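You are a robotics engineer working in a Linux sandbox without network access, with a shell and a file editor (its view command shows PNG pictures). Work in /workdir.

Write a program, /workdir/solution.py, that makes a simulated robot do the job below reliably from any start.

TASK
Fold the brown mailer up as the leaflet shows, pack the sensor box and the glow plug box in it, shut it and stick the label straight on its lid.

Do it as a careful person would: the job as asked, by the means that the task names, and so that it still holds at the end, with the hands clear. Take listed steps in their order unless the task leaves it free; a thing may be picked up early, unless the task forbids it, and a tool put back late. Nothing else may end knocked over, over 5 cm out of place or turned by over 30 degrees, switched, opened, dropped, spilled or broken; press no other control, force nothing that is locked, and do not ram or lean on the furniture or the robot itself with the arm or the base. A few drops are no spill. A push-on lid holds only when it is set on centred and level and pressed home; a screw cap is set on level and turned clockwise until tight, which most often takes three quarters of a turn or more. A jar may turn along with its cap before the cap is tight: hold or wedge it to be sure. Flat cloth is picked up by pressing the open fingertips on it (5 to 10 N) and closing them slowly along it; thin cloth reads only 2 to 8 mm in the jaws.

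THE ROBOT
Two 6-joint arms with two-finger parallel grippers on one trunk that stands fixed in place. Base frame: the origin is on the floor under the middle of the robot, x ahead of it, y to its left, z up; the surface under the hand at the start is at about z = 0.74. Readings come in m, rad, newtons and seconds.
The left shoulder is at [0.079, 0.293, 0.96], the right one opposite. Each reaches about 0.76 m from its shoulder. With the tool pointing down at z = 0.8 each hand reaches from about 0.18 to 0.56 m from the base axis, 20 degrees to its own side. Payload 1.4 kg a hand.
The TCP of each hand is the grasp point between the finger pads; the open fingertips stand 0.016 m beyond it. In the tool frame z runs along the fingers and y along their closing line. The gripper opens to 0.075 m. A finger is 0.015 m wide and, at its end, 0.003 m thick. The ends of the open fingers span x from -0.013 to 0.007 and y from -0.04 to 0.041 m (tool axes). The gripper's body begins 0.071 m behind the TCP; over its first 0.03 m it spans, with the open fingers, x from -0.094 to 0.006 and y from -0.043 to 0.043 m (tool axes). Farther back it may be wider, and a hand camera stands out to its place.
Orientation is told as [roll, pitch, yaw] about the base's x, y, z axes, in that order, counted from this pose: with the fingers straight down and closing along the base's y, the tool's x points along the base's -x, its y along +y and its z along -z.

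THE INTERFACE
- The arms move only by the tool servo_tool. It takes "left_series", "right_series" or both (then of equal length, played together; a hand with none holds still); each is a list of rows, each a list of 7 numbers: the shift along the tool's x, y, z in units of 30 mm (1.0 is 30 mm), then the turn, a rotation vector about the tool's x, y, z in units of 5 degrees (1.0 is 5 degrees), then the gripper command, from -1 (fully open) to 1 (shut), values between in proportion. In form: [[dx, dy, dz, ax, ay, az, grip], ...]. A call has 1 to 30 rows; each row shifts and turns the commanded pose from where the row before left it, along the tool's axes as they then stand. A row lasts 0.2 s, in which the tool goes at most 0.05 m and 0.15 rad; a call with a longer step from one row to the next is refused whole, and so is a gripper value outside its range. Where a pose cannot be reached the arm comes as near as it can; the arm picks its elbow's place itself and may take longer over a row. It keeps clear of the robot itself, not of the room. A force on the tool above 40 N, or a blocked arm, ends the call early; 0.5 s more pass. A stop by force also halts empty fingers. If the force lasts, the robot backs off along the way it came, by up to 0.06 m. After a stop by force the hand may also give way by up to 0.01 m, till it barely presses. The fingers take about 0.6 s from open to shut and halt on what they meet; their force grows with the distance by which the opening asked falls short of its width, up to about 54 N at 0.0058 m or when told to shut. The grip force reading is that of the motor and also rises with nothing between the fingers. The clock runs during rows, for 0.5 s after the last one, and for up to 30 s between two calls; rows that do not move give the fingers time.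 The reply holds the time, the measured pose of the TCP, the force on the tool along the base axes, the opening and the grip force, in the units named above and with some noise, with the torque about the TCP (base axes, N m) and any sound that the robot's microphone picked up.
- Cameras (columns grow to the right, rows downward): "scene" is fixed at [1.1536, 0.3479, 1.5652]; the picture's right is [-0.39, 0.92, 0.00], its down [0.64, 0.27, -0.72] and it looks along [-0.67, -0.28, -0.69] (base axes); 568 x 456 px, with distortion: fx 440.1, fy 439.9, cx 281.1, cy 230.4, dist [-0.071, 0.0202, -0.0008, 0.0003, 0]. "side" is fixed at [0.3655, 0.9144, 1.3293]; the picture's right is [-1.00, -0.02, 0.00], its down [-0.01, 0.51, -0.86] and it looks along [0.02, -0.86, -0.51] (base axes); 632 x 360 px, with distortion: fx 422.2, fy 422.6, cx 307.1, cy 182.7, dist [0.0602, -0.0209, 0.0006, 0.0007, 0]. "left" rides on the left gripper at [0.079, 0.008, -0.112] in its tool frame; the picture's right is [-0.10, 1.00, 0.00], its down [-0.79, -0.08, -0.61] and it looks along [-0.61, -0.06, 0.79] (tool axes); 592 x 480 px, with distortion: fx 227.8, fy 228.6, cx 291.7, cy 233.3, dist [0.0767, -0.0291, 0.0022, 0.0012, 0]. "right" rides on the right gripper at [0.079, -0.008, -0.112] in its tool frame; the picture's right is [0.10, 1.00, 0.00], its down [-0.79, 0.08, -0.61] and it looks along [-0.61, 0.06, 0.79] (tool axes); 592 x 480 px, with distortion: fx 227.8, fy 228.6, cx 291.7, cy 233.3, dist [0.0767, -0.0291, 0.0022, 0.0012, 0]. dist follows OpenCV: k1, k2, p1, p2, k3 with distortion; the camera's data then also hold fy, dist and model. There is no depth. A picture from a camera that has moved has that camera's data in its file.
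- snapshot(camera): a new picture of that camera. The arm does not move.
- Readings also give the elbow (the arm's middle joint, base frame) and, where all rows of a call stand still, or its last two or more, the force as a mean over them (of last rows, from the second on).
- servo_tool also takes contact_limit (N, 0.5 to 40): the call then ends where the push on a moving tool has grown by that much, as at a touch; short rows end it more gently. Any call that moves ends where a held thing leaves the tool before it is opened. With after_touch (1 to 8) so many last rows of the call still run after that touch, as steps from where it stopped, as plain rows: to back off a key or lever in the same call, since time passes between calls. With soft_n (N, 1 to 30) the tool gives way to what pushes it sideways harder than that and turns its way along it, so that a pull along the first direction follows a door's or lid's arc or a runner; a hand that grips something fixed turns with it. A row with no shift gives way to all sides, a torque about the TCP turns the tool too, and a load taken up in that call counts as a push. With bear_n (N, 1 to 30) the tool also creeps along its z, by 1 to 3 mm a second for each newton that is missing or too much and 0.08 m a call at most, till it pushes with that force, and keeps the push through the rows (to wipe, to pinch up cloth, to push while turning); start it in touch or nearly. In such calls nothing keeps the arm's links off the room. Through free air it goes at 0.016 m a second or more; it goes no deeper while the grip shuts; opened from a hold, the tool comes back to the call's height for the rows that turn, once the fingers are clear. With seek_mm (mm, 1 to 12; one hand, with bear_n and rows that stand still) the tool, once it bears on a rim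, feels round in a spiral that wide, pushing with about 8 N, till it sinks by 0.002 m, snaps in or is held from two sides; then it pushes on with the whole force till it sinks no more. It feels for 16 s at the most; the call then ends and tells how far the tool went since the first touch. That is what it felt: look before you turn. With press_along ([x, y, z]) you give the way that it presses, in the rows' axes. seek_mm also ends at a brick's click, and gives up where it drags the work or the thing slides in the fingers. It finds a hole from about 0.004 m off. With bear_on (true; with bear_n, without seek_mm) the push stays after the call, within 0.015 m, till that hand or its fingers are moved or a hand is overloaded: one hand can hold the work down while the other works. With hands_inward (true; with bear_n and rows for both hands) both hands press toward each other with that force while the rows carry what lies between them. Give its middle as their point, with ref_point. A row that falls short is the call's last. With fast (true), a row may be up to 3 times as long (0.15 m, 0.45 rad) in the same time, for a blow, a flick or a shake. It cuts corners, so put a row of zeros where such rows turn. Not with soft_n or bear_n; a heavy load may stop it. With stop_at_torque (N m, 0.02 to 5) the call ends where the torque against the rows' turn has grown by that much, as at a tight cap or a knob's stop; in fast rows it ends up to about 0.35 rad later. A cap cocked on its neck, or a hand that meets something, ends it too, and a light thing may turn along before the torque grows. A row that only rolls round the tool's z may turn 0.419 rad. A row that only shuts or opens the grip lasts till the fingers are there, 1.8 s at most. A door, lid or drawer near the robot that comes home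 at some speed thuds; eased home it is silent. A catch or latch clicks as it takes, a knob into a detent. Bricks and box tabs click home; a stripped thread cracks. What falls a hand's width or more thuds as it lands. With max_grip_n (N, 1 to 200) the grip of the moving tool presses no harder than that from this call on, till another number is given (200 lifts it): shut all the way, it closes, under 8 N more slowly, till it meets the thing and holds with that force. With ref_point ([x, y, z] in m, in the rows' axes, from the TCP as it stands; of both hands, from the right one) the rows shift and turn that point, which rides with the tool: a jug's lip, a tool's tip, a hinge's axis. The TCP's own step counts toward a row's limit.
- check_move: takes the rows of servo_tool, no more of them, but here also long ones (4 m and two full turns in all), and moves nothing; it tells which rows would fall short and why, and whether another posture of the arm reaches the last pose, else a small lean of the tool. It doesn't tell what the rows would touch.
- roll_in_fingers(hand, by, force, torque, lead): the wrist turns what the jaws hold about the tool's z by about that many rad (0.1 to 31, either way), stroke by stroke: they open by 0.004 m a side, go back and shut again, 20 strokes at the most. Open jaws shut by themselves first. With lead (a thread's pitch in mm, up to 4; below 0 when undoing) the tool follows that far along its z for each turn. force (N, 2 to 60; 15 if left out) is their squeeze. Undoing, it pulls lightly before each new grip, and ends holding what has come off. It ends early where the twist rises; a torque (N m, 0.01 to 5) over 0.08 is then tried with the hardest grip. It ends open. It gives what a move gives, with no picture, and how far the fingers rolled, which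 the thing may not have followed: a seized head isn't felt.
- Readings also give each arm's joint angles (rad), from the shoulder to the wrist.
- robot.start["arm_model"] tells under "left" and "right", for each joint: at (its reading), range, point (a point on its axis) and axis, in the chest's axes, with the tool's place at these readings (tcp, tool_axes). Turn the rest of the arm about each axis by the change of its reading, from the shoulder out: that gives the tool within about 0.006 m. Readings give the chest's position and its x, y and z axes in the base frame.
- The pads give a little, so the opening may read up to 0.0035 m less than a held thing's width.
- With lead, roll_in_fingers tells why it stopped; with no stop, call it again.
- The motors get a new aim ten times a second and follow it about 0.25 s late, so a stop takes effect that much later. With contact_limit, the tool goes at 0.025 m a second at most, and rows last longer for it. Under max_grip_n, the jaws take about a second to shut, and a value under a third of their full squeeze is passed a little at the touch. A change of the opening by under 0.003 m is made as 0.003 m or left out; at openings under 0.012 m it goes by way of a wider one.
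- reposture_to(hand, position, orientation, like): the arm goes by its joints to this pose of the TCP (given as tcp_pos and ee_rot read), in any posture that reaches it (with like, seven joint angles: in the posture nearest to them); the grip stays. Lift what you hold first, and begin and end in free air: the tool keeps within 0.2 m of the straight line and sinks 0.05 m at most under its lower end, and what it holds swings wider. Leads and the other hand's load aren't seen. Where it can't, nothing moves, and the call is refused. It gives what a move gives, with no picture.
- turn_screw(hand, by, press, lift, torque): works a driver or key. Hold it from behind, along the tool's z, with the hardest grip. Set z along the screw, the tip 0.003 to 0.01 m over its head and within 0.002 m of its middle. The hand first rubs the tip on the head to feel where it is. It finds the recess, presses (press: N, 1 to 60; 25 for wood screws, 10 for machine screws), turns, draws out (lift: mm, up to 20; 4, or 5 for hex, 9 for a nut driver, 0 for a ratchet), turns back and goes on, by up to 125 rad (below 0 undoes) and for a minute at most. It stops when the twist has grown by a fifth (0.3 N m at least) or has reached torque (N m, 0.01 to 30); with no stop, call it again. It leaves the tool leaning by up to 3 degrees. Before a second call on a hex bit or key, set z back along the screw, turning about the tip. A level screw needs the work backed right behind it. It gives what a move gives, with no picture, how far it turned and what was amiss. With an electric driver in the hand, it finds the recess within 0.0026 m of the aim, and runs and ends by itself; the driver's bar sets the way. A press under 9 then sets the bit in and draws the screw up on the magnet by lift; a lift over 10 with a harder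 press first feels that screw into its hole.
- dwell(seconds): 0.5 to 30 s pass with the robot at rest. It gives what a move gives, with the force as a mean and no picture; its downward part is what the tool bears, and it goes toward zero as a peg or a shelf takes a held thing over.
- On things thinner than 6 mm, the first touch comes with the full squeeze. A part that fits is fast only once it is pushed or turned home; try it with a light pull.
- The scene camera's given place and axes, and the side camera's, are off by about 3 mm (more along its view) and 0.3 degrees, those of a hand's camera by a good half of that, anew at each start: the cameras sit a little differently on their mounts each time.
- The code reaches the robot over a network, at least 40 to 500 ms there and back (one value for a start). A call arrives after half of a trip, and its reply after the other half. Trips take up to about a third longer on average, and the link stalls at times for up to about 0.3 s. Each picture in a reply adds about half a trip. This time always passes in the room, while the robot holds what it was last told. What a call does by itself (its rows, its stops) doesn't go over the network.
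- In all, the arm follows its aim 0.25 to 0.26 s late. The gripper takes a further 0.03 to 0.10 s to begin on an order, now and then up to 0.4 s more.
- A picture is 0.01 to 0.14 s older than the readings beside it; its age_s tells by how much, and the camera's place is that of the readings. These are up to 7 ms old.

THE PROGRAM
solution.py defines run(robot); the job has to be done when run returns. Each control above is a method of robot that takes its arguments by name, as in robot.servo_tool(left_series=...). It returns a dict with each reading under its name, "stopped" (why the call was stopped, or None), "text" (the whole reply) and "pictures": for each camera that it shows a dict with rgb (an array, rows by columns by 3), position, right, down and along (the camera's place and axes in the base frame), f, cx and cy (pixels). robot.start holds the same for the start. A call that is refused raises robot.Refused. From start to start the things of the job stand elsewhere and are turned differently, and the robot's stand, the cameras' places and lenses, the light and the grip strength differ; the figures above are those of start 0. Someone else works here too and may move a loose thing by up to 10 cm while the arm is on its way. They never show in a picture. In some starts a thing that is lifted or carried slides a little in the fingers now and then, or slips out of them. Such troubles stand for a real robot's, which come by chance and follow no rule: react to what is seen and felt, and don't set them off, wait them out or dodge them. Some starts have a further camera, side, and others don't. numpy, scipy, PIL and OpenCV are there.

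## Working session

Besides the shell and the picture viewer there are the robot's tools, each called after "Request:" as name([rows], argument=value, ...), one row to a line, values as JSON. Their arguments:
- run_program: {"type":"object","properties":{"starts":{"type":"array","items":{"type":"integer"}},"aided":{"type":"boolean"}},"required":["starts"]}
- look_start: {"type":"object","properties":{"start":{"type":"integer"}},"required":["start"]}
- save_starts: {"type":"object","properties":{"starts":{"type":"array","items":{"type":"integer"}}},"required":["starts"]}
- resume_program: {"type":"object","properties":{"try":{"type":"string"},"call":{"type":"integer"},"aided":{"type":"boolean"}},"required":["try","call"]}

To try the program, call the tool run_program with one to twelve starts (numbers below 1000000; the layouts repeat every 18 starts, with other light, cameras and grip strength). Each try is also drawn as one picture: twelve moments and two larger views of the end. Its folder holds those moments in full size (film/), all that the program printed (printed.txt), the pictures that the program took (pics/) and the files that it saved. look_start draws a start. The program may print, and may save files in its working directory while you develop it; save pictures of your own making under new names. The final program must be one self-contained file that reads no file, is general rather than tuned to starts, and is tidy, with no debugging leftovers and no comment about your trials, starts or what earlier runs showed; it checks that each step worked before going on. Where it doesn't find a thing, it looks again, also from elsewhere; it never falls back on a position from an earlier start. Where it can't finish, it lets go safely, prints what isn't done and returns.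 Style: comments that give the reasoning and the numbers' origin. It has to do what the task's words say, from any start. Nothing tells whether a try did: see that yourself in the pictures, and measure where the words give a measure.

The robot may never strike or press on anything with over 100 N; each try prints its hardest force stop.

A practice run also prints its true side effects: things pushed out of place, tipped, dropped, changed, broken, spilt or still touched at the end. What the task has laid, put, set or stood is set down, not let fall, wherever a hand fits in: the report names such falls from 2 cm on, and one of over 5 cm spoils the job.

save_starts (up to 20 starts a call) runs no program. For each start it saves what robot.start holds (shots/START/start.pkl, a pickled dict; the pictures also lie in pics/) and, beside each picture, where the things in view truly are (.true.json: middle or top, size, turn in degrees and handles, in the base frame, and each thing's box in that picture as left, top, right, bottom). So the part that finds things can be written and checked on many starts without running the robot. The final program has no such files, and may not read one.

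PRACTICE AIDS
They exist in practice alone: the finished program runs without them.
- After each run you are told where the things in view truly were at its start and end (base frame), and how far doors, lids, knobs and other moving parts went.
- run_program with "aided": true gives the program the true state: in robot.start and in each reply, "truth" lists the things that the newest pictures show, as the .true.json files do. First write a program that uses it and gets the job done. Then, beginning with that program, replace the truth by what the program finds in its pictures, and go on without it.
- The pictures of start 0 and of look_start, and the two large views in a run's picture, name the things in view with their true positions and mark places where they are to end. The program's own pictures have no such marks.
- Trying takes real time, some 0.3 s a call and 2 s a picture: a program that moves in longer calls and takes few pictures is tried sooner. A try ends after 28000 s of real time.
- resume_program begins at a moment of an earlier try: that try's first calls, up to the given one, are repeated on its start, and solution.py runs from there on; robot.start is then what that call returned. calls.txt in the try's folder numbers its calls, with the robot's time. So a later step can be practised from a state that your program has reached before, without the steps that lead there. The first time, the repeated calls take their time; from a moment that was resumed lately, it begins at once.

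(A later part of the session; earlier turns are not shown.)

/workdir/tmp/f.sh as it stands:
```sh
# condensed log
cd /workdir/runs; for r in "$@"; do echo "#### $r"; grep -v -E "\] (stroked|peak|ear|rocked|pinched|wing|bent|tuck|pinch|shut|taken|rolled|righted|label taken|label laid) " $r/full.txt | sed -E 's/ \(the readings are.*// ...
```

```bash
cd /workdir && cat src/60_aims.py src/70_watch.py
```

```text
# ------------------------------------------------------------------ hand poses
# All paths are written in mm for the mailer's right side and mirrored for its left.


def at(side, point, camera, lean=0, toward=0, width=0.0):
    """An aim in the mailer's frame; camera and toward are headings in degrees from its x."""
    flip = np.array([SIDE[side], 1, 1])
    return Aim(tool(flip * point / 1000, flip * heading(rad(camera)), lean, flip * heading(rad(toward))), width / 1000)


def on_panel(name, point, **angles):
    """Where a point of the flat blank (mm) lies in the mailer's frame, with creases at these angles."""
    point = np.array(point, float)
    while name != "floor":
        parent, hinge, axis, _ = PANELS[name]
        point = apply(about(hinge * 1000, axis * rad(angles.get(name.split()[-1], 0))), point)
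        name = parent
    return point


def backed(aim, distance):
    """The aim drawn back along the fingers."""
    return aim.moved(-distance * aim.at[:3, 2])


# Where a flat flap is taken by its edge: middle of its crease, way out, length, camera's heading, lean toward it.
EDGES = {"front": ((40, -WALL_Y), -Y, FRONT_END - WALL_Y, 0, 0),
         "tuck": ((35, TUCK_Y), Y, TUCK_END - TUCK_Y, 0, 0),
         "inner": ((INNER_X, -3), X, END_X - INNER_X, -90, 26)}


def stroke_aim(side, flap, tilt, width=75.0, newtons=0.0):
    """Open jaws astride a flat flap, tilted about the fingertip that presses behind its crease."""
    crease, out, length, camera, lean = EDGES[flap]
    pivot = np.r_[crease, CARD * 1000] - out * 0.65 * (75 - length)
    flip = np.array([SIDE[side], 1, 1])
    upright = at(side, pivot + out * width / 2 + 7 * np.sin(rad(lean)) * Z, camera, lean, camera).at
    tilted = about(flip * pivot / 1000, rad(tilt) * np.cross(flip * out, Z)) @ upright
    force = -newtons * (Z + flip * out * (0.08 + tilt / 220))
    return Aim(tilted, width / 1000, force, np.cross(flip * pivot / 1000 - tilted[:3, 3], force))


def front_aim(angle, r):
    return at("right", on_panel("front", (30, -WALL_Y - r, -2.5), front=angle), 185, np.interp(angle, [20, 120, 165], [48, 66, 60]), -82)


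def back_aim(angle, lid, x, y, camera=-44, lean=49, toward=48):
    return at("left", on_panel("tuck", (x, y, -3), back=angle, lid=lid, tuck=8 * (y > TUCK_Y)), camera, lean, toward)


# The finger's way under the tuck and down the rising lid and back wall, as arguments of back_aim.
BACK_START = (0, 0, 80, 290)
BACK = [(0, 0, 65, 274), (4, 3, 62, 272), (10, 8, 60, 262), (18, 12, 58, 212), (30, 14, 58, 200),
        (41, 14, 58, 168, -55, 51, 56), (47, 8, 56, 132, -65, 52, 62), (53, 0, 54, 109, -70, 52, 65),
        (70, 0, 52, 107, -70, 51, 65), (90, 0, 50, 107, -75, 46, 68), (115, 0, 48, 107, -70, 38, 70),
        (140, 0, 45, 108, -60, 32, 70), (158, 0, 45, 105, -60, 30, 70)]
# Where the other hand pins the floor meanwhile, leaning out of the rising wall's way.
BACK_PIN = at("left", (0, -32, 2.8), -15, 49, -110, 6)
FRONT_PIN = at("right", (0, 22, 2.8), 180, 8, -175, 10)


def front_grasp(side, wall, x=-44, lean=32, width=None):
    """Jaws across the front wall, 22 mm below its rim, the wrist leaning away from the given side."""
    aim = at(side, (x, -WALL_Y, 46), 180, lean, 180)
    return Aim(about(mm(0, -WALL_Y, 1.4), X * rad(90 - wall)) @ aim.at, width and width / 1000)


def ear_aim(side, wall, angle, lean, off=4, height=16):
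    way = {"front": [(-125, 50, -35), (-105, 50, -15), (-100, 50, -15), (-95, 56, -25), (-85, 57, -12)],
           "back": [(-50, 55, 35), (-80, 55, 0), (-90, 55, -10), (-120, 50, -30), (-135, 52, -45)]}[wall]
    point = on_panel(f"right {wall} ear", (130, (WALL_Y + height) * (1 if wall == "back" else -1), -off), ear=angle, **{wall: lean})
    return at(side, point, *(np.interp(angle, [-35, 0, 45, 90, 140], column) for column in np.transpose(way)))


def roll_aim(side, x, z, lean, width, back=20, y=-10):
    """Jaws across a side wall, with the inner fingertip at x, z."""
    aim = at(side, (x, y, z), -90, np.hypot(lean, back), deg(np.arctan2(-back, lean)), width)
    across = aim.at[:3, 1]
    return aim.moved(across * np.sign(across[0]) * SIDE[side] * width / 2000)


# The way of the inner fingertip over a side wall: x, z, lean outward, opening, lean to the front, y.
ROLL_UP = [(245, 5, 50, 0, 10, -15), (210, 5, 50, 0, 10, -20), (182, 22, 50, 0, 12, -20), (160, 55, 46, 0, 18, -15),
           (130, 82, 42, 10, 25, -10), (100, 91, 40, 36, 30, -5), (78, 91, 36, 46, 33, 0)]
ROLL_AGAIN = [(120, 97, 50, 74, 25, -5), (70, 100, 46, 72, 30, 0), (50, 94, 42, 62, 34, 0)]
ROLL_DOWN = [(62, 76, 27, 44, 34, 0), (60, 58, 16, 42, 33, 2), (64, 45, 6, 36, 32, 4), (73, 38, 0, 25, 32, 5)]


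def side_grasp(side, z, width=None, lean=32):
    """Jaws across a side wall, the wrist leaning to the front to keep clear of the lid."""
    aim = at(side, (90, 5 - (z - 30) * np.tan(rad(32)) + 0.3 * (lean - 32), z), -90, lean, -90)
    return Aim(aim.at, width and width / 1000)


def clamp_aim(hand, wall):
    return front_grasp(OTHER[hand], 89) if wall == "front" else side_grasp(hand, 42)


def ridge_aim(side):
    return at(side, (88, 0, 70), 0, 8, 0, 36)


def box_grasp(flip=1, lean=0, width=None):
    """Jaws across a box's width, in a frame under its middle."""
    return Aim(tool(0.007 * Z, flip * X, lean), width)


# Where the boxes are let go: y, and a tilt that keeps the wrist off the standing lid.
BERTHS = {"glow plug box": (2, 8), "sensor box": (24, 17)}


def berth_aim(name, lean=0):
    y, tilt = BERTHS[name]
    return box_grasp(-1, lean).within(pose(mm(-9, y, 2.8) + BOXES[name][1] / 2 * np.sin(rad(tilt)) * Z, turn(X * rad(tilt))))


def spread_aim(share):
    """The jaws opening from beside the back wall, the hind finger nearly staying where it is."""
    return at("right", (-9, 33 - 13 * share, 12), 180, 12, -90, 46 * share)


def lid_frame(lid, tuck):
    """Takes the mailer's frame along with a tuck that was upright."""
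    return about(mm(0, WALL_Y, 1.4 + LID_Y - WALL_Y), X * rad(lid)) @ about(mm(0, WALL_Y, 1.4 + TUCK_Y - WALL_Y), X * rad(tuck))


def tuck_grasp(side, lid, tuck, width=None):
    """Jaws across the tuck, 22 mm from its crease, the wrist leaning out to the side."""
    return Aim(lid_frame(lid, tuck) @ at(side, (42, WALL_Y, 195), 0, 50, 0).at, width and width / 1000)


def wing_aim(side, lid, x, ahead, width):
    """Jaws across the lid's plane, the front fingertip at x and so many mm ahead of that plane."""
    aim = at(side, (x, WALL_Y - ahead, 127), -13, 70, -13, width)
    across = aim.at[:3, 1] * np.sign(aim.at[1, 1])
    return Aim(lid_frame(lid, 0) @ shifted(aim.at, across * width / 2000), aim.width)


WING = [(125, 16, 56), (114, 33, 58), (99, 43, 60), (80, 43, 58), (60, 38, 50), (46, 32, 42)]


def rim_aim(side):
    """Shut fingertips on a side wall's top, the hand leaning out of the lid's way."""
    return at(side, (91, -5, 71), -120, 35, -15, 3)


def tuck_aim(lid, tuck, r=46, width=74, off=3):
    """Jaws astride the tuck's crease: the front fingertip r mm along the tuck, the hind finger behind the lid."""
    axes = turn(X * rad(max(0, lid - 12))) @ at("right", Z, 0, np.interp(lid, [10, 60], [42, 10])).at[:3, :3]
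    tip = on_panel("tuck", (15, TUCK_Y + r, -off), back=90, lid=lid, tuck=tuck)
    return Aim(pose((tip + axes[:, 1] * np.sign(axes[1, 1]) * width / 2) / 1000, axes), width / 1000)


# The tuck passes inside the front wall only when bent by 107 degrees, with the lid at about 56.
TUCK_IN = [(18, 108, 44, 50), (36, 117, 41, 44), (56, 116, 34, 37), (69, 112, 26, 29)]


def lid_press(y, z, lean, width, newtons):
    """The hind fingertip on the lid while the front one lets the tuck go."""
    aim = at("right", (15, y, z), 0, lean, -78, width)
    return aim.moved(-aim.at[:3, 1] * np.sign(aim.at[1, 1]) * width / 2000).pushing(-newtons * Z)


LID_DOWN = [lid_press(-27, 100, 20, 40, 6), lid_press(-32, 72, 12, 44, 11)]


def label_aim(y, z, pitch, swing, flip, width=None):
    """Jaws over and under the label's near end, in its frame; swing turns the hand in the label's plane."""
    level = np.array([flip * X, -flip * Z, Y]).T
    return Aim(pose(mm(0, y, z), turn(-X * rad(pitch)) @ turn(Z * rad(swing)) @ level), width and width / 1000)


LABEL_SEAT = pose(mm(20, 0, 69))   # the label's frame on the shut lid, as on the leaflet's last picture
LAY = [(-6, 72), (-6, 53), (-18, 34), (-23, 17)]


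def label_press(hand, y):
    """Both fingertips on the laid label, side by side across it."""
    return at(hand, (20 * SIDE[hand], y, 68), -90, 10, -90, 30)


LABEL_PINS = [at("left", (-20, 22, 68), camera, lean, toward) for lean in (25, 38, 50) for toward in (20, 50) for camera in (0, 40, -40)]


# ------------------------------------------------------------------ looking about

NEARBY = grid_of(*[np.arange(-0.12, 0.13, 0.03)] * 2, rad(np.arange(-45, 46, 15)))    # someone may move a thing by 10 cm
INSIDE = grid_of(np.arange(-0.045, 0.05, 0.015), np.arange(-0.036, 0.04, 0.012), rad(np.arange(-90, 90, 15)))
# Poses of the left hand over the blank's middle that turn each joint well: place, camera's heading, lean, its heading.
CALIBRATION = [(mm(0, 40, 150), 180, 0, 0), (mm(20, 40, 110), 130, 35, 130), (mm(0, 70, 120), 80, 20, 160),
               (mm(40, 80, 110), 160, 45, 75), (mm(-30, 40, 110), 220, 35, 120), (mm(0, 120, 100), 170, 25, -110)]


class Watcher(Rig):
    """Knows where everything is, and moves the hands between those things."""

    def __init__(self, robot):
        super().__init__(robot)
        self.things = {}        # blocks of what stands on the table beside the mailer
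        self.packed = {}        # boxes in the mailer: x, y, yaw in its frame
        self.clamped = None     # (hand, wall) while a hand holds the mailer by a wall
        self.tints = {}         # how bright and warm the table looks to each camera

    def trace(self, *a, **k):
        pass

    def view(self, camera, picture=None):
        """Takes a picture and works out what the robot and the other things hide in it."""
        picture = picture or self.robot.snapshot(camera=camera)["pictures"][camera]
        arm = self.arms.get(camera)
        view = View(camera, picture, self.joints(camera), arm.bend(), np.linalg.norm(arm.push[:3])) if arm else View(camera, picture)
        self.tracker.place(view)
        balls = []
        for hand in HANDS:
            q = self.joints(hand) - self.arms[hand].bend()
            centres, radii = self.balls(hand, q, self.width(hand))
            points = self.chains[hand].links(q)[1]
            balls += [(centres, radii + (0.002 if hand == camera else 0.007)), (np.linspace(points[0], points[2], 10), np.full(10, 0.055))]
        view.hide_robot(*(np.concatenate(part) for part in zip(*balls)))
        view.hide(self.things.values())
        if camera not in self.tints:
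            table = grid_of(np.arange(0.3, 0.6, 0.01), np.arange(-0.45, 0.45, 0.01), [TABLE])
            uv = view.project(table)
            light, warmth = (view.pick(image, uv[view.shows(table, uv)]) for image in (view.light, view.warmth))
            lit = np.percentile(light, 70)
            self.tints[camera] = lit, np.median(warmth[light >= lit])
        view.balance(*self.tints[camera])
        return view

    def angle(self, crease):
        return self.tracker.angle(crease)

    def placed(self, aims):
        return [aim.within(self.tracker.frame) for aim in aims]

    def obstacles(self):
        return panel_blocks(self.tracker["mailer"]) + list(self.things.values())

    def comfort(self, hand, poses, width, obstacles, room=0.025, push=None, frames=None):
        """1 or more where a hand can well take a pose, and push there; 0 or less where it cannot.

        With the mailer's frame for each pose, the forearm also has to clear the lid."""
        chain = self.chains[hand]
        q = chain.angles(poses)
        balls = arm_balls(chain, np.nan_to_num(q), width or 0)
        q = q - self.tracker[hand][:6]
        # At 35 degrees the elbow has 5 mm of reach left, at 60 degrees 30 mm.
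        scores = [chain.margin(q) / 0.35, (np.nan_to_num(deg(q[:, 2])) - 35) / 25,
                  clearance(balls, [BEAM]) / 0.03, clearance(balls, obstacles) / room]
        if frames is not None and self.angle("back") > 45:
            lid = panel_blocks(self.tracker["mailer"], ("lid", "tuck", "left wing", "right wing"))
            lid = [(back @ self.tracker.frame @ inverse(frames), low, high) for back, low, high in lid]
            scores.append(0.5 + clearance((balls[0][:, balls[1] == LINK_RADIUS], LINK_RADIUS), lid) / 0.016)
        if push is not None:
            q = q + (push[:, None] @ chain.jacobian(q))[:, 0] * (1 / STIFFNESS + FLEX)
            scores.append(clearance(arm_balls(chain, np.nan_to_num(q), width or 0), [BEAM]) / 0.025)
        return np.min(scores, 0)

    def reach(self, hand, aim):
        """Travels to an aim in the base frame; an idle other hand makes way if it has to."""
        obstacles = self.obstacles() + [TABLE_TOP]
        try:
            return self.travel(hand, aim, obstacles)
        except Blocked:
            if self.arms[OTHER[hand]].push.any():
                raise
            self.park(OTHER[hand])
            return self.travel(hand, aim, obstacles)

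    def park(self, hand):
        rest = tool([0.30, -0.33 * SIDE[hand], 0.95], -X)
        if gap(self.goal(hand), rest)[0] > 0.02:
            self.travel(hand, Aim(rest), self.obstacles() + [TABLE_TOP])

    def park_both(self):
        """Where the left hand finds no way at first, it will once the right one is gone."""
        for hand in ("left", "right", "left"):
            with suppress(Failed):
                self.park(hand)

    def withdraw(self):
        """Takes both hands off the work, from wherever a step has ended."""
        self.clamped = None
        for hand in sorted(HANDS, key=lambda hand: np.linalg.norm(self.arms[hand].push)):
            arm = self.arms[hand]
            if clearance(self.balls(hand), self.obstacles() + [TABLE_TOP]) > 0.015 and not arm.push.any():
                continue
            with suppress(Failed):
                self.play({hand: [np.r_[self.joints(hand) - arm.bend(), np.zeros(6), arm.width]] * 4})
                arm.load = NO_LOAD
                self.grip(hand, min(FULL_OPENING, self.width(hand) + 0.012), max_grip_n=200)
            for way in (-0.06 * self.goal(hand)[:3, 2], 0.06 * Z):
                with suppress(Failed):
                    self.move(hand, [Aim(self.goal(hand)).moved(way)], 0.08)
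                    break

    def peer(self, hand, target, bearings, rises, distance):
        """Brings a hand's camera to that distance from a point, from the roomiest of these directions (degrees)."""
        chain, poses = self.chains[hand], []
        seat = pose(mm(79, -8 * SIDE[hand], -128), turn(rad([-3.5 * SIDE[hand], -37.7, 0])))
        for bearing in rad(bearings):
            for rise in rad(rises):
                out = np.cos(rise) * heading(bearing) + np.sin(rise) * Z
                camera = tool(target + distance * out, heading(bearing), 90 - deg(rise))
                poses += [camera @ pose(R=turn(Z * roll)) @ inverse(seat) for roll in rad(np.arange(0, 360, 20))]
        q = np.nan_to_num(chain.angles(np.array(poses)))
        score = np.minimum(self.comfort(hand, np.array(poses), 0, self.obstacles() + [TABLE_TOP], 0.04),
                           apart(arm_balls(chain, q, 0), self.balls(OTHER[hand])) / 0.06)
        best = np.argmax(np.minimum(score, 1) - 0.03 * np.abs(q - self.arms[hand].q).sum(1))
        if score[best] < 0.5:
            return False
        try:
            return self.reach(hand, Aim(poses[best], 0))
        except Blocked:
            return False

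    # -------------------------------------------------------------- the mailer

    def views(self, *cameras):
        return [self.view(camera) for camera in (*self.fixed_cameras, *(cameras or HANDS))]

    def glance(self, hand):
        """A picture from where a hand has just come to; the other cameras help if the mailer is not as expected."""
        self.tracker.loosen(0.0015, 1)
        if self.tracker.follow([self.view(hand)], enough=0.7) <= 0.7:
            self.tracker.loosen(0.005, 2.5)
            if self.tracker.follow(self.views(), self.tracker["mailer"][:3] + NEARBY) <= POOR_FIT:
                raise Moved("the mailer is not where it was")

    def look(self):
        """Brings the mailer's model up to date, looking again from elsewhere while any of it is in doubt.

        Returns the last pictures."""
        self.tracker.loosen(0.004, 2.5)
        for tries in range(5):
            views = self.views()
            fit = self.tracker.follow(views, self.tracker["mailer"][:3] + NEARBY if tries < 2 else HAUNTS["mailer"])
            panel = next((crease for crease in CREASES if self.tracker.doubt(crease) > SURE), "floor")
            self.trace(f"look {fit:.2f} {panel}")
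            if fit > (0.68 if tries < 2 else POOR_FIT) and (panel == "floor" or tries >= 2):
                return views
            if fit <= POOR_FIT:
                self.withdraw()
                self.tracker.loosen(0.01, 7)
                if tries == 0:
                    self.park_both()
                    continue
            frames = self.tracker.frames
            target = apply(frames[NAMES.index(panel)], OUTLINES[panel].mean(0))
            free = sorted((hand for hand in HANDS if not self.arms[hand].push.any()), key=lambda hand: (hand in panel) == tries % 2)
            rises = (35, 50) if tries % 2 else (60, 78)
            bearings = [b for b in range(0, 360, 30) if panel_hits(
                frames, target + 0.3 * heading(rad(b)) + 0.3 * np.tan(rad(rises[0])) * Z, target[None]).min() > -0.005]
            any(self.peer(hand, target, bearings or [180], rises, 0.24 if fit > POOR_FIT else 0.4) for hand in free)
        raise Failed("the mailer cannot be made out")

    def calibrate(self, hand):
        """Pictures of the flat blank from six postures show the arm's errors to about 1 mm."""
        chain, flip = self.chains[hand], np.array([1, -SIDE[hand], 1])
        for offset, camera, lean, toward in CALIBRATION:
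            # Where a pose over the blank is too tight, one nearer to the arm's own ground does as well.
            middles = np.linspace(self.tracker.frame[:3, 3], flip * [0.37, 0.12, TABLE + 0.02], 8)
            poses = np.array([tool(m + flip * offset, flip * heading(rad(camera)), lean, flip * heading(rad(toward))) for m in middles])
            with suppress(Failed):
                self.reach(hand, Aim(poses[np.argmax(self.comfort(hand, poses, 0, self.obstacles(), 0.04).clip(max=0.7))], 0))
                fit = self.tracker.follow([self.view(hand)])
                self.trace(f"cal {fit:.2f}")
        self.park(hand)

    # -------------------------------------------------------------- the other things

    def spot(self, name, views, places):
        """The frame of a thing on the table, if the pictures show it."""
        others = panel_blocks(self.tracker["mailer"]) + [thing for key, thing in self.things.items() if key != name]
        for view in views:
            view.hide(others)
        return SHAPES[name].find(views, places)

    def spot_on_mailer(self, name, views, height, screens):
        """The x, y, yaw in the mailer's frame of a thing at that height over its floor, if the pictures show it."""
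        for view in views:
            view.hide(panel_blocks(self.tracker["mailer"], screens) + [self.things["easel"]])
        frame = SHAPES[name].find(views, INSIDE, shifted(self.tracker.frame, (height - TABLE) * Z))
        place = None if frame is None else place_of(inverse(self.tracker.frame) @ frame)
        return place if place is not None and np.all(np.abs(place[:2]) < mm(65, 45)) else None

    def seek(self, name, hand, notice, views=None):
        """Takes pictures until notice finds a thing in them: from here, from above where it should be, and all round."""
        if notice(views or self.views(hand)):
            return
        low, high = HAUNTS[name].min(0), HAUNTS[name].max(0)
        targets = [(inverse(self.things[name][0])[:3, 3], (50, 70))] if name in self.things else []
        if name in BOXES and self.angle("left outer") > 60:
            targets += [(self.tracker.frame[:3, 3], (78, 88))]
        targets += [(np.r_[(low + (high - low) * [x, y, 0])[:2], TABLE], (40, 55, 70)) for x in (0.3, 0.65) for y in (0.5, 0.8, 0.2)]
        for target, rises in targets:
            if self.peer(hand, target, range(90, 271, 30), rises, 0.3) and notice(self.views(hand)):
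                return
        raise Failed(f"the {name} is nowhere to be seen")

    def notice_box(self, name, views):
        place = self.spot_on_mailer(name, views, CARD, CREASES) if self.angle("left outer") > 60 else None
        if place is not None:
            self.packed[name] = place
            self.things.pop(name, None)
            return True
        frame = self.spot(name, views, HAUNTS[name])
        if frame is not None:
            self.things[name] = SHAPES[name].block(frame)
        return frame is not None

    def notice_label(self, views):
        """Finds the feeder, and on one of its four sides the label."""
        feeder = self.spot("feeder", views, HAUNTS["feeder"])
        frames = [inverse(self.things["feeder"][0])] if "feeder" in self.things else []
        if feeder is not None:
            frames += [feeder @ pose(R=turn(Z * a)) @ LABEL_ON_FEEDER for a in rad([0, 90, 180, 270])]
        label = SHAPES["label"].find(views, np.array([place_of(frame) for frame in frames]), pose(0.075 * Z)) if frames else None
        if label is not None:
            self.things["feeder"] = block(label, mm(-62, -42, -75), mm(62, 105, 12))
        return label is not None

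    def notice_easel(self, views):
        frame = self.spot("easel", views, HAUNTS["easel"])
        if frame is not None:
            self.things["easel"] = block(frame @ SHAPES["easel"].seat, mm(0, -210, -150), mm(10, 210, 150))
        return frame is not None

    def find_box(self, name, views=None):
        self.seek(name, "left", partial(self.notice_box, name), views)

    def find_label(self, views=None):
        self.seek("feeder", "right", self.notice_label, views)

    def review(self):
        """Looks at what a step has left: the mailer, a box that was let go, and boxes that have been moved."""
        views = self.look()
        for name in BOXES:
            if name in self.things:
                last = inverse(self.things[name][0])
                frame = self.spot(name, views, HAUNTS[name][np.linalg.norm(HAUNTS[name][:, :2] - last[:2, 3], axis=1) < 0.13])
                if frame is not None and gap(frame, last)[0] > 0.02:
                    self.things[name] = SHAPES[name].block(frame)
            elif name not in self.packed:
                self.find_box(name, views)

    def survey(self):
        """Finds everything on the table, in the first pictures and with the hands drawn aside, and calibrates the arms."""
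        self.tracker.locked = set(CREASES)
        self.tracker.expect_place(HAUNTS["mailer"].mean(0), 0.1)
        views = [self.view(camera, picture) for camera, picture in self.robot.start["pictures"].items()]
        self.park_both()
        views += self.views()
        # The hands' cameras are some degrees off as yet, so the fixed ones are asked first.
        fixed = [view for view in views if view.camera not in HANDS]
        if all(self.tracker.follow(some, HAUNTS["mailer"], 0.6) <= 0.6 for some in (fixed, views)):
            self.look()
        views = [view for view in views if view.camera not in HANDS or self.tracker.follow([view]) > POOR_FIT]
        self.seek("easel", "right", self.notice_easel, views)
        self.notice_label(views)
        self.park_both()
        for hand in HANDS:
            self.calibrate(hand)
        for view in views:
            self.tracker.place(view)
        self.find_label(views)
        for name in BOXES:
            self.find_box(name, views)
        self.tracker.locked = set()
```

```bash
cd /workdir && cat src/25_shape.py src/50_rig.py
```

```text
# ------------------------------------------------------------------ the robot's shape

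def _hand_balls():
    """Balls (x, y, z, radius in mm, from the fingertips) that fill a hand with its fingers shut.

    The outline was measured in pictures that one hand took of the other.
    """
    balls = [(2, 0, -5, 5), (-1, 0, -17, 9), (-1, 0, -33, 12), (-20, 0, -33, 10), (-38, 0, -50, 11)]
    balls += [(x, y, -55, 13) for x in (-1, -20) for y in (-7, 7)]                       # fingers
    balls += [(x, y, -83, 17) for x in (-80, -55, -28, -3) for y in (-31, -10, 10, 31)]  # slide plate
    balls += [(x, y, -66, 10) for x in (-86, -65) for y in (-14, 14)] + [(-82, 0, -110, 17)]
    balls += [(-44, 0, z, 31) for z in (-120, -145, -170)]                               # wrist
    balls += [(x, 0, -137, 7) for x in (0, 20, 40, 60)] + [(86, 0, -136, 19)]            # camera on its stalk
    return np.array(balls, float) / 1000


HAND_BALLS = _hand_balls()
FINGER_BALLS = 9
LINK_RADIUS = 0.034


def block(frame, low, high):
    """An obstacle: a box between two corners in a frame."""
    return inverse(frame), np.array(low, float), np.array(high, float)


BEAM = block(np.eye(4), [-0.08, -0.435, 0.807], [0.163, 0.435, 0.857])     # the trunk's cross beam
TABLE_TOP = block(np.eye(4), [-1, -1, 0], [2, 1, TABLE])
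NO_LOAD = np.zeros((0, 4))


def arm_balls(chain, q, width, load=NO_LOAD):
    """Centres and radii of balls that fill an arm from the elbow on, at true joint angles q."""
    T, points, axes = chain.links(q)
    fingers, spread = HAND_BALLS[:FINGER_BALLS], np.array([0, width / 2, 0, 0])
    hand = np.vstack([fingers + spread, fingers - spread, HAND_BALLS[FINGER_BALLS:], load])
    hub = T[..., :3, :3] @ chain.hub + T[..., :3, 3]
    elbow, wrist, out = points[..., 2, :], points[..., 3, :], unit(points[..., 4, :] - hub)
    arm = [elbow + t * (wrist - elbow) for t in np.linspace(0, 1, 9)]
    arm += [hub + out * d for d in (0, 0.03, 0.055)] + [(hub + wrist) / 2]
    return np.concatenate([apply(T, hand[:, :3]), np.stack(arm, -2)], -2), np.r_[hand[:, 3], [LINK_RADIUS] * len(arm)]


def apart(a, b):
    """The gap between two arms' balls; the robot's own guard wants 14 mm more round the thick links."""
    distance = np.linalg.norm(a[0][..., :, None, :] - b[0][..., None, :, :], axis=-1)
    first, second = (radii + 0.014 * (radii == LINK_RADIUS) for _, radii in (a, b))
    return (distance - first[:, None] - second).min((-1, -2))


def clearance(balls, blocks):
    """The gap between a set of balls and the nearest of some obstacles."""
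    least = np.ones(balls[0].shape[:-2])
    for back, low, high in blocks:
        centres = apply(back, balls[0])
        outside = np.maximum(low - centres, centres - high)
        distance = np.linalg.norm(np.maximum(outside, 0), axis=-1) + np.minimum(outside.max(-1), 0)
        least = np.minimum(least, (distance - balls[1]).min(-1))
    return least


# ------------------------------------------------------------------ moving the arms

FULL_OPENING = 0.075
ROWS_PER_CALL, ROW_TIME = 30, 0.2
# Ways round things, shortest first: how far the hand rises, draws back toward its shoulder and steps aside.
DETOURS = sorted(((rise, back, aside) for rise in (0, 0.04, 0.1, 0.18, 0.25) for back in (0, 0.05, 0.11)
                  for aside in (0, 0.06, 0.14)), key=lambda way: np.dot(way, [1, 1.2, 1.4]))
# Friction keeps each joint this far behind its aim (rad), so the aim is led by as much.
LAG = np.array([0.003, 0.012, 0.010, 0.006, 0.006, 0.006])
# N m per rad between a joint and its aim, from pressing on the table and reading the force.
STIFFNESS = np.array([80.0, 80.0, 80.0, 10.0, 10.0, 10.0])
# Rad per N m between a motor and its link: pressed on the table, the tips read 3 to 8 mm too low.
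FLEX = np.array([0.0005, 0.0007, 0.0005, 0.008, 0.010, 0.010])


def tool(point, to_camera, lean=0.0, toward=None):
    """A fingertip pose. Upright, the fingers point down and the camera stands out along to_camera;
    from there the wrist is leant by `lean` degrees toward the level direction `toward`."""
    x = unit([to_camera[0], to_camera[1], 0])
    R = np.array([x, np.cross(-Z, x), -Z]).T
    if lean:
        R = turn(rad(lean) * np.cross(Z, unit(x if toward is None else toward))) @ R
    return pose(point, R)


class Aim:
    """A waypoint: the fingertips' pose, the opening (None keeps it), and the force and torque
    that they are to put on the work there."""

    def __init__(self, at, width=None, force=(0, 0, 0), torque=(0, 0, 0)):
        self.at, self.width, self.push = at, width, np.r_[force, torque].astype(float)

    def within(self, frame):
        R = frame[:3, :3]
        return Aim(frame @ self.at, self.width, R @ self.push[:3], R @ self.push[3:])

    def moved(self, d):
        return Aim(shifted(self.at, d), self.width)

    def pushing(self, force):
        return Aim(self.at, self.width, force)


class Arm:
    """What is known of one arm's command; the rows of servo_tool are steps from the last one."""

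    def __init__(self, chain, joints):
        self.chain, self.width = chain, FULL_OPENING
        self.load = NO_LOAD                 # balls that fill what the hand carries
        self.restart(joints)

    def restart(self, joints):
        self.q = joints.copy()              # where the joints are meant to be
        self.push = np.zeros(6)
        self.lead = np.zeros(6)             # against friction
        self.late = False
        self.aim = self.chain.tip(joints)   # the pose that the robot has been given

    @property
    def knot(self):
        return np.r_[self.q, self.push, self.width]

    def wound(self, knot):
        """The joint aims that make the soft joints deliver a knot's force."""
        return knot[:6] + self.chain.jacobian(knot[:6]).T @ knot[6:12] * (1 / STIFFNESS + FLEX)

    def bend(self):
        """How much farther the motors have turned than the links, under the present force."""
        return self.chain.jacobian(self.q).T @ self.push * FLEX

    def row(self, knot):
        """The row that leads to a knot of a path: six joint positions, force, torque and opening."""
        self.lead = np.clip(self.lead + 2 * (knot[:6] - self.q), -LAG, LAG)
        self.q, self.push, self.width = knot[:6], knot[6:12], knot[12]
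        aim = self.chain.tip(np.clip(self.wound(knot) + self.lead, *(self.chain.range + [0.004, -0.004]).T))
        # A row may not be longer than 0.05 m and 0.15 rad; what is left over goes into the next.
        length = max(np.divide(gap(self.aim @ inverse(TIP), aim @ inverse(TIP)), [0.045, 0.14]))
        self.late = length > 1
        aim = between(self.aim, aim, 1 / length) if self.late else aim
        step = TIP @ inverse(self.aim) @ aim @ inverse(TIP)
        self.aim = aim
        grip = np.clip(1 - 2 * self.width / FULL_OPENING, -1, 1)
        return [*(step[:3, 3] / 0.03).tolist(), *(deg(turn_of(step[:3, :3])) / 5).tolist(), float(grip)]


class Rig:
    """The robot, moved in true base-frame poses of the fingertips."""

    def __init__(self, robot):
        self.robot, self.reading = robot, robot.start
        chest = np.array(self.reading["chest position"])
        self.chains = {hand: Chain(self.reading["arm_model"][hand], chest) for hand in HANDS}
        self.arms = {hand: Arm(self.chains[hand], self.joints(hand)) for hand in HANDS}
        self.tracker = Tracker(self.chains)
        self.clicks = 0
        self.fixed_cameras = [c for c in ("scene", "side") if c in robot.start["pictures"]]

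    def joints(self, hand):
        return np.array(self.reading[hand + "_joint angles"])[JOINTS]

    def width(self, hand):
        return self.reading[hand + "_gripper_width"]

    def force(self, hand):
        return np.array(self.reading[hand + "_contact_force"])

    def tip(self, hand):
        """Where the fingertips are."""
        return self.chains[hand].tip(self.joints(hand) - self.arms[hand].bend(), self.tracker[hand])

    def goal(self, hand):
        """Where they were last sent."""
        return self.chains[hand].tip(self.arms[hand].q, self.tracker[hand])

    def behind(self, hand):
        return (self.goal(hand) - self.tip(hand))[:3, 3]

    def plan(self, hand, aims, speed):
        """Knots, a row apart, along straight lines through the aims."""
        arm, error = self.arms[hand], self.tracker[hand]
        knot, last, path = arm.knot, self.goal(hand), []
        for aim in aims:
            start, end = knot[6:], np.r_[aim.push, knot[12] if aim.width is None else aim.width]
            change = end - start
            distance, angle = gap(last, aim.at)
            distance = max(distance, np.linalg.norm(change[:3]) / 700)   # the arm gives about 700 N/m
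            angle += 0.02 * np.linalg.norm(change[:3])                   # and the wrist up to 0.02 rad/N
            rows = max(distance / (speed * ROW_TIME), angle / min(0.11, speed * ROW_TIME * 8), abs(change[6]) / 0.025)
            rows = max(1, int(np.ceil(rows - 1e-6)))
            for i in range(1, rows + 1):
                q = arm.chain.solve(between(last, aim.at, i / rows), error)
                if arm.chain.margin(q) < 0:
                    raise Failed(f"the {hand} hand cannot reach where it has to go")
                knot = np.r_[q, start + change * i / rows]
                path.append(knot)
            last = aim.at
        return path

    def balls(self, hand, q=None, width=None):
        """Balls that fill an arm where it is meant to be, or at other joint readings."""
        arm, error = self.arms[hand], self.tracker[hand]
        q = (arm.q if q is None else q) + arm.chain.offsets(arm.q, error)
        centres, radii = arm_balls(arm.chain, q, arm.width if width is None else width, arm.load)
        return apply(arm.chain.foot(error), centres), radii

    def check_room(self, paths):
        balls = {hand: self.balls(hand, paths[hand][:, :6], paths[hand][:, 12].max()) if hand in paths
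                 else self.balls(hand) for hand in HANDS}
        # The robot itself judges the poses that it is given, which lie up to 9 cm beyond a pressing hand.
        given = [arm_balls(self.chains[hand], np.array([self.arms[hand].wound(knot) for knot in path]), path[:, 12].max())
                 for hand, path in paths.items()]
        if apart(*balls.values()).min() < 0.006 or min(clearance(b, [BEAM]).min() for b in [*balls.values(), *given]) < 0.002:
            raise Failed("the arm would touch the robot")

    def play(self, paths, **options):
        """Runs joint paths of one or both arms together; the shorter one is stretched."""
        count = max(len(path) for path in paths.values())
        for hand, path in paths.items():
            knots = np.vstack([self.arms[hand].knot, path])
            at = np.linspace(0, len(path), count + 1)[1:]
            paths[hand] = np.array([np.interp(at, np.arange(len(knots)), column) for column in knots.T]).T
        self.check_room(paths)
        rows = {hand: [self.arms[hand].row(knot) for knot in path] for hand, path in paths.items()}
        while any(self.arms[hand].late for hand in paths):
            count += 1
            for hand, path in paths.items():
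                rows[hand].append(self.arms[hand].row(path[-1]))
        for first in range(0, count, ROWS_PER_CALL):
            series = {hand + "_series": rows[hand][first:first + ROWS_PER_CALL] for hand in paths}
            before = {hand: self.joints(hand) for hand in HANDS}
            self.reading = self.robot.servo_tool(**series, **options)
            self.clicks += str(self.reading.get("heard")).count("click")
            short = [hand for hand in paths if any(key.startswith(hand + " hand out of reach") for key in self.reading)]
            if self.reading["stopped"] or short:
                # The robot has dropped the old command and goes on from where the arm stands.
                holds = {hand: [self.arms[hand].knot] for hand in HANDS if hand not in paths and self.arms[hand].push.any()}
                for hand in HANDS if self.reading["stopped"] else paths:
                    self.arms[hand].restart(self.joints(hand) if hand in paths else before[hand])
                if holds and self.reading["stopped"]:
                    self.play({hand: path * 3 for hand, path in holds.items()})
                return False
        return True

    def move(self, hand, aims, speed=0.15, **options):
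        return self.move_both({hand: aims}, speed, **options)

    def move_both(self, ways, speed=0.15, **options):
        return self.play({hand: self.plan(hand, aims, speed) for hand, aims in ways.items()}, **options)

    def grip(self, hand, width, **options):
        self.play({hand: [np.r_[self.arms[hand].knot[:12], width]]}, **options)

    def correction(self, hand, axes):
        """The change of force, along the given axes, that would bring the fingertips to their goal."""
        J = self.chains[hand].jacobian(self.arms[hand].q)[:3]
        give = axes @ (J * (1 / STIFFNESS + FLEX)) @ J.T @ axes.T
        return np.linalg.solve(give, axes @ self.behind(hand)) @ axes

    def drive(self, hand, aims, step=0.014, axes=(X, Y, Z), limit=16.0, tolerance=0.003, tries=3, **options):
        """Follows a path against a load; tells whether the hand got to its end. The arm gives
        3 to 7 mm a newton, so after each short step the force is raised by what it fell behind."""
        arm, axes = self.arms[hand], np.array(axes)
        stops, last, width = [], self.goal(hand), arm.width
        for aim in aims:
            n = max(1, int(np.ceil(np.dot(gap(last, aim.at), [1, 0.05]) / step - 0.3)))
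            new = width if aim.width is None else aim.width
            stops += [Aim(between(last, aim.at, t), width + t * (new - width)) for t in np.arange(1, n + 1) / n]
            last, width = aim.at, new
        halts = 0
        for i, stop in enumerate(stops + (stops[-1:] or [Aim(last)]) * tries):
            if i >= len(stops) and np.linalg.norm(axes @ self.behind(hand)) < tolerance:
                return True
            force = arm.push[:3] + 0.9 * self.correction(hand, axes)
            halts += not self.move(hand, [stop.pushing(force * min(1, limit / (np.linalg.norm(force) + 1e-9)))], 0.1, **options)
            if halts > 2:
                raise Failed(f"the {hand} arm is held up")
        return np.linalg.norm(axes @ self.behind(hand)) < 2 * tolerance

    def travel(self, hand, aim, obstacles, room=0.015):
        """Goes through free air, joint by joint, by the first of some detours that keeps clear."""
        arm, chain, error = self.arms[hand], self.chains[hand], self.tracker[hand]
        width = arm.width if aim.width is None else aim.width
        ends = self.goal(hand), aim.at
        last = chain.solve(aim.at, error)
        if chain.margin(last) < 0:
            raise Failed(f"the {hand} hand cannot reach where it has to go")
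        other, best = self.balls(OTHER[hand]), (-room, None)
        for rise, back, aside in DETOURS:
            level = max(T[2, 3] for T in ends) + rise
            stops = [chain.solve(shifted(T, Z * (level - T[2, 3]) - SIDE[hand] * aside * Y
                                         + back * unit((chain.point[0] - T[:3, 3]) * [1, 1, 0])), error)
                     for T in ends if rise or back or aside]
            stops = [arm.q] + [np.clip(q, *(chain.range + [0.05, -0.05]).T) for q in stops if not np.isnan(q).any()] + [last]
            q = np.vstack([np.linspace(a, b, self._rows(chain, a, b) + 1)[1:] for a, b in zip(stops, stops[1:])])
            balls = self.balls(hand, np.vstack([arm.q, q]), max(width, arm.width))
            to_robot = np.minimum(clearance(balls, [BEAM]), apart(balls, other) - 0.012)
            if to_robot[1:].min() < 0.003:
                continue
            # Near its ends a way may be as tight as the ends themselves are.
            gaps = np.minimum(clearance(balls, obstacles), to_robot)
            slack = 0.002 * np.arange(len(gaps)) - 0.004
            allowed = np.minimum(room, np.minimum(gaps[0] + slack, gaps[-1] + slack[::-1]))
            best = max(best, ((gaps - allowed).min(), q), key=lambda pair: pair[0])
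            if best[0] >= 0:
                break
        q = best[1]
        if q is None:
            raise Blocked(f"the {hand} hand finds no free way")
        done = self.play({hand: np.c_[q, np.zeros((len(q), 6)), np.linspace(arm.width, width, len(q) + 1)[1:]]})
        # A stop leaves the robot's own command a little off ours. In free air the joints show by how much.
        if done and (np.abs(self.joints(hand) - arm.q) > 0.008 + 1.5 * LAG).any():
            arm.aim, arm.q = chain.tip(self.joints(hand) + arm.lead), self.joints(hand)
            self.play({hand: [np.r_[last, np.zeros(6), width]] * 2})
        return done

    @staticmethod
    def _rows(chain, a, b):
        """Rows for a move between two joint positions, at 0.2 m and 0.6 rad a second at most."""
        poses = chain.tip(np.linspace(a, b, 7))
        return 1 + int(6 * max(max(np.divide(gap(A, B), [0.04, 0.12])) for A, B in zip(poses, poses[1:])))
```

```bash
cd /workdir && cat tmp/g.sh; sh tmp/g.sh 066_start100 | cut -c1-200
```

```text
# only what is unusual
cd /workdir; for r in "$@"; do sh tmp/f.sh $r | sed -E 's/ \[[0-9]+\] glance (left|right) 1 ?(front=[0-9]+ )?PLACE\(-?[0-9],-?[0-9],-?[01]\.[0-9]\)//g; s/ PLACE\(-?[0-9],-?[0-9],-?[01]\.[0-9]\)//g; s/ [LR](T=82|I=97)//g; s/ +/ /g' ; done
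#### 066_start100
 [32] label (313,-493,-87) err (-0,2,0) [32] glow (352,127,136) err (-3,4,-0) [32] sens (277,246,54) err (-5,6,1) [32] cal 0.98 0.92 0.92 0.91 0.96 0.92 0.98 0.97 0.94 0.96 0.97 0.92 (283,-57,-148) ea
 == moving glow plug box out of way [36] glow (351,127,136) err (-4,4,0) [55] look 0.98 (283,-57,-148) [55] glow (317,509,91) err (-6,6,1)
 == moving sensor box out of way [59] sens (278,245,54) err (-4,5,1) [78] look 0.97 [78] sens (393,495,59) err (-5,6,0)
 == lifting front flap's edge to [375. 0.] -20 room 1.27 [83] !! (left hand): force 40 N [89] look 0.97 (321,-28,-79) to [375. 0.] -20 room 1.27 [103] look 0.95 (302,-16,-45) to [375. 0.] -20 room 1.2
 == lifting tuck flap's edge [146] look 0.98 tuck=17
 == raising back wall [200] look 0.93 (371,-2,-17) back=83 LBE=-13 RBE=-13 
 == raising front wall [236] look 0.95 (371,-1,-16) front=86 LFE=-10 RFE=-10 
 == lifting right inner flap's edge [252] look 0.94 (363,2,-17) RI=15 
 == lifting left inner flap's edge to [487.5 60. ] -70 [273] look 0.90 (488,56,-70) [288] look 0.89 (486,58,-71) LI=16 RFE=-13 RI=12
 == moving glow plug box out of way [292] glow (319,509,89) err (-4,6,-1) [296] glow (319,507,90) err (-4,4,-0) [315] look 0.89 [315] glow (485,508,120) err (-2,5,-0)
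 == folding left front ear [348] look 0.91 (484,59,-71) LFE=80 RI=12 !LFE=80(88)
 == folding left back ear [374] look 0.90 (484,58,-71) lid=-3 LFE=80 LBE=88 RI=13 !LFE=80(88)
 == rolling left wall !LFE=80(88) [419] !! heard: click, click [427] look 0.89 (483,58,-70) LO=91 LT=81 RI=12 [431] look 0.89 
 == folding right front ear [468] look 0.87 (485,53,-71) RFE=83 
 == folding right back ear to [462.5 60. ] -105 [493] look 0.86 (462,60,-106) RI=13 [528] look 0.88 (462,59,-106) RBE=85 
 == rolling right wall [560] !! heard: click, click [568] look 0.90 (460,60,-106) lid=-0 tuck=13 LW=-3 RO=91 RT=89 [572] look 0.89 RFE=90 RBE=90 
 == packing glow plug box to [412.5 60. ] -50 [597] look 0.96 (410,61,-50) LW=1 [601] glow (486,511,120) err (-1,8,-0) [605] glow (487,506,120) err (0,3,-0) [613] !! (left hand): held thing left tool;
 == packing glow plug box [633] glow (482,503,121) err (-1,4,1) [656] look 0.95 front=88 !lid=5(-2) [656] glow in (-9,2,-1) err (-2,3,-1)
 == making room for second box [669] look 0.95 (415,65,-49) back=84 lid=6 !lid=6(-3) [669] glow in (-11,-30,-1) err (-2,5,0)
 == packing sensor box [674] sens (398,493,59) err (-0,4,0) [678] sens (397,493,59) err (-1,4,0) !lid=6(-3) [700] look 0.94 !lid=5(-3) [700] sens in (-11,23,-0) err (-2,3,-0)
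 == bending tuck to [400. 120.] -85 room 1.03 [718] look 0.96 (398,121,-85) back=87 lid=2 [744] look 0.96 (394,122,-85) lid=-7 tuck=54 
 == folding right wing [759] !! left forearm leant on something, up to 7 N: [760] !! left forearm leant on something, up to 4 N: [765] look 0.97 (392,122,-85) RW=91 !RW=91(98)
 == folding left wing [800] look 0.93 (392,127,-84) back=92 tuck=42 LW=98 RW=89 !RW=89(98) TILT 2
 == shutting lid to [387.5 60. ] -105 [822] look 0.98 (384,60,-105) !RW=91(98) [854] !! (right hand): held thing left tool; commanded pose is now measured one [870] look 0.99 lid=84 tuck=92 LW=90 RW=9
 == sticking label on to [400. 20.] -55 [890] look 0.99 (396,35,-66) !lid=85(91) to [400. 20.] -55 [904] look 1.00 (402,12,-50) !lid=85(91) [908] label (310,-494,-86) err (-3,1,1) [952] look 0.97 (402
```

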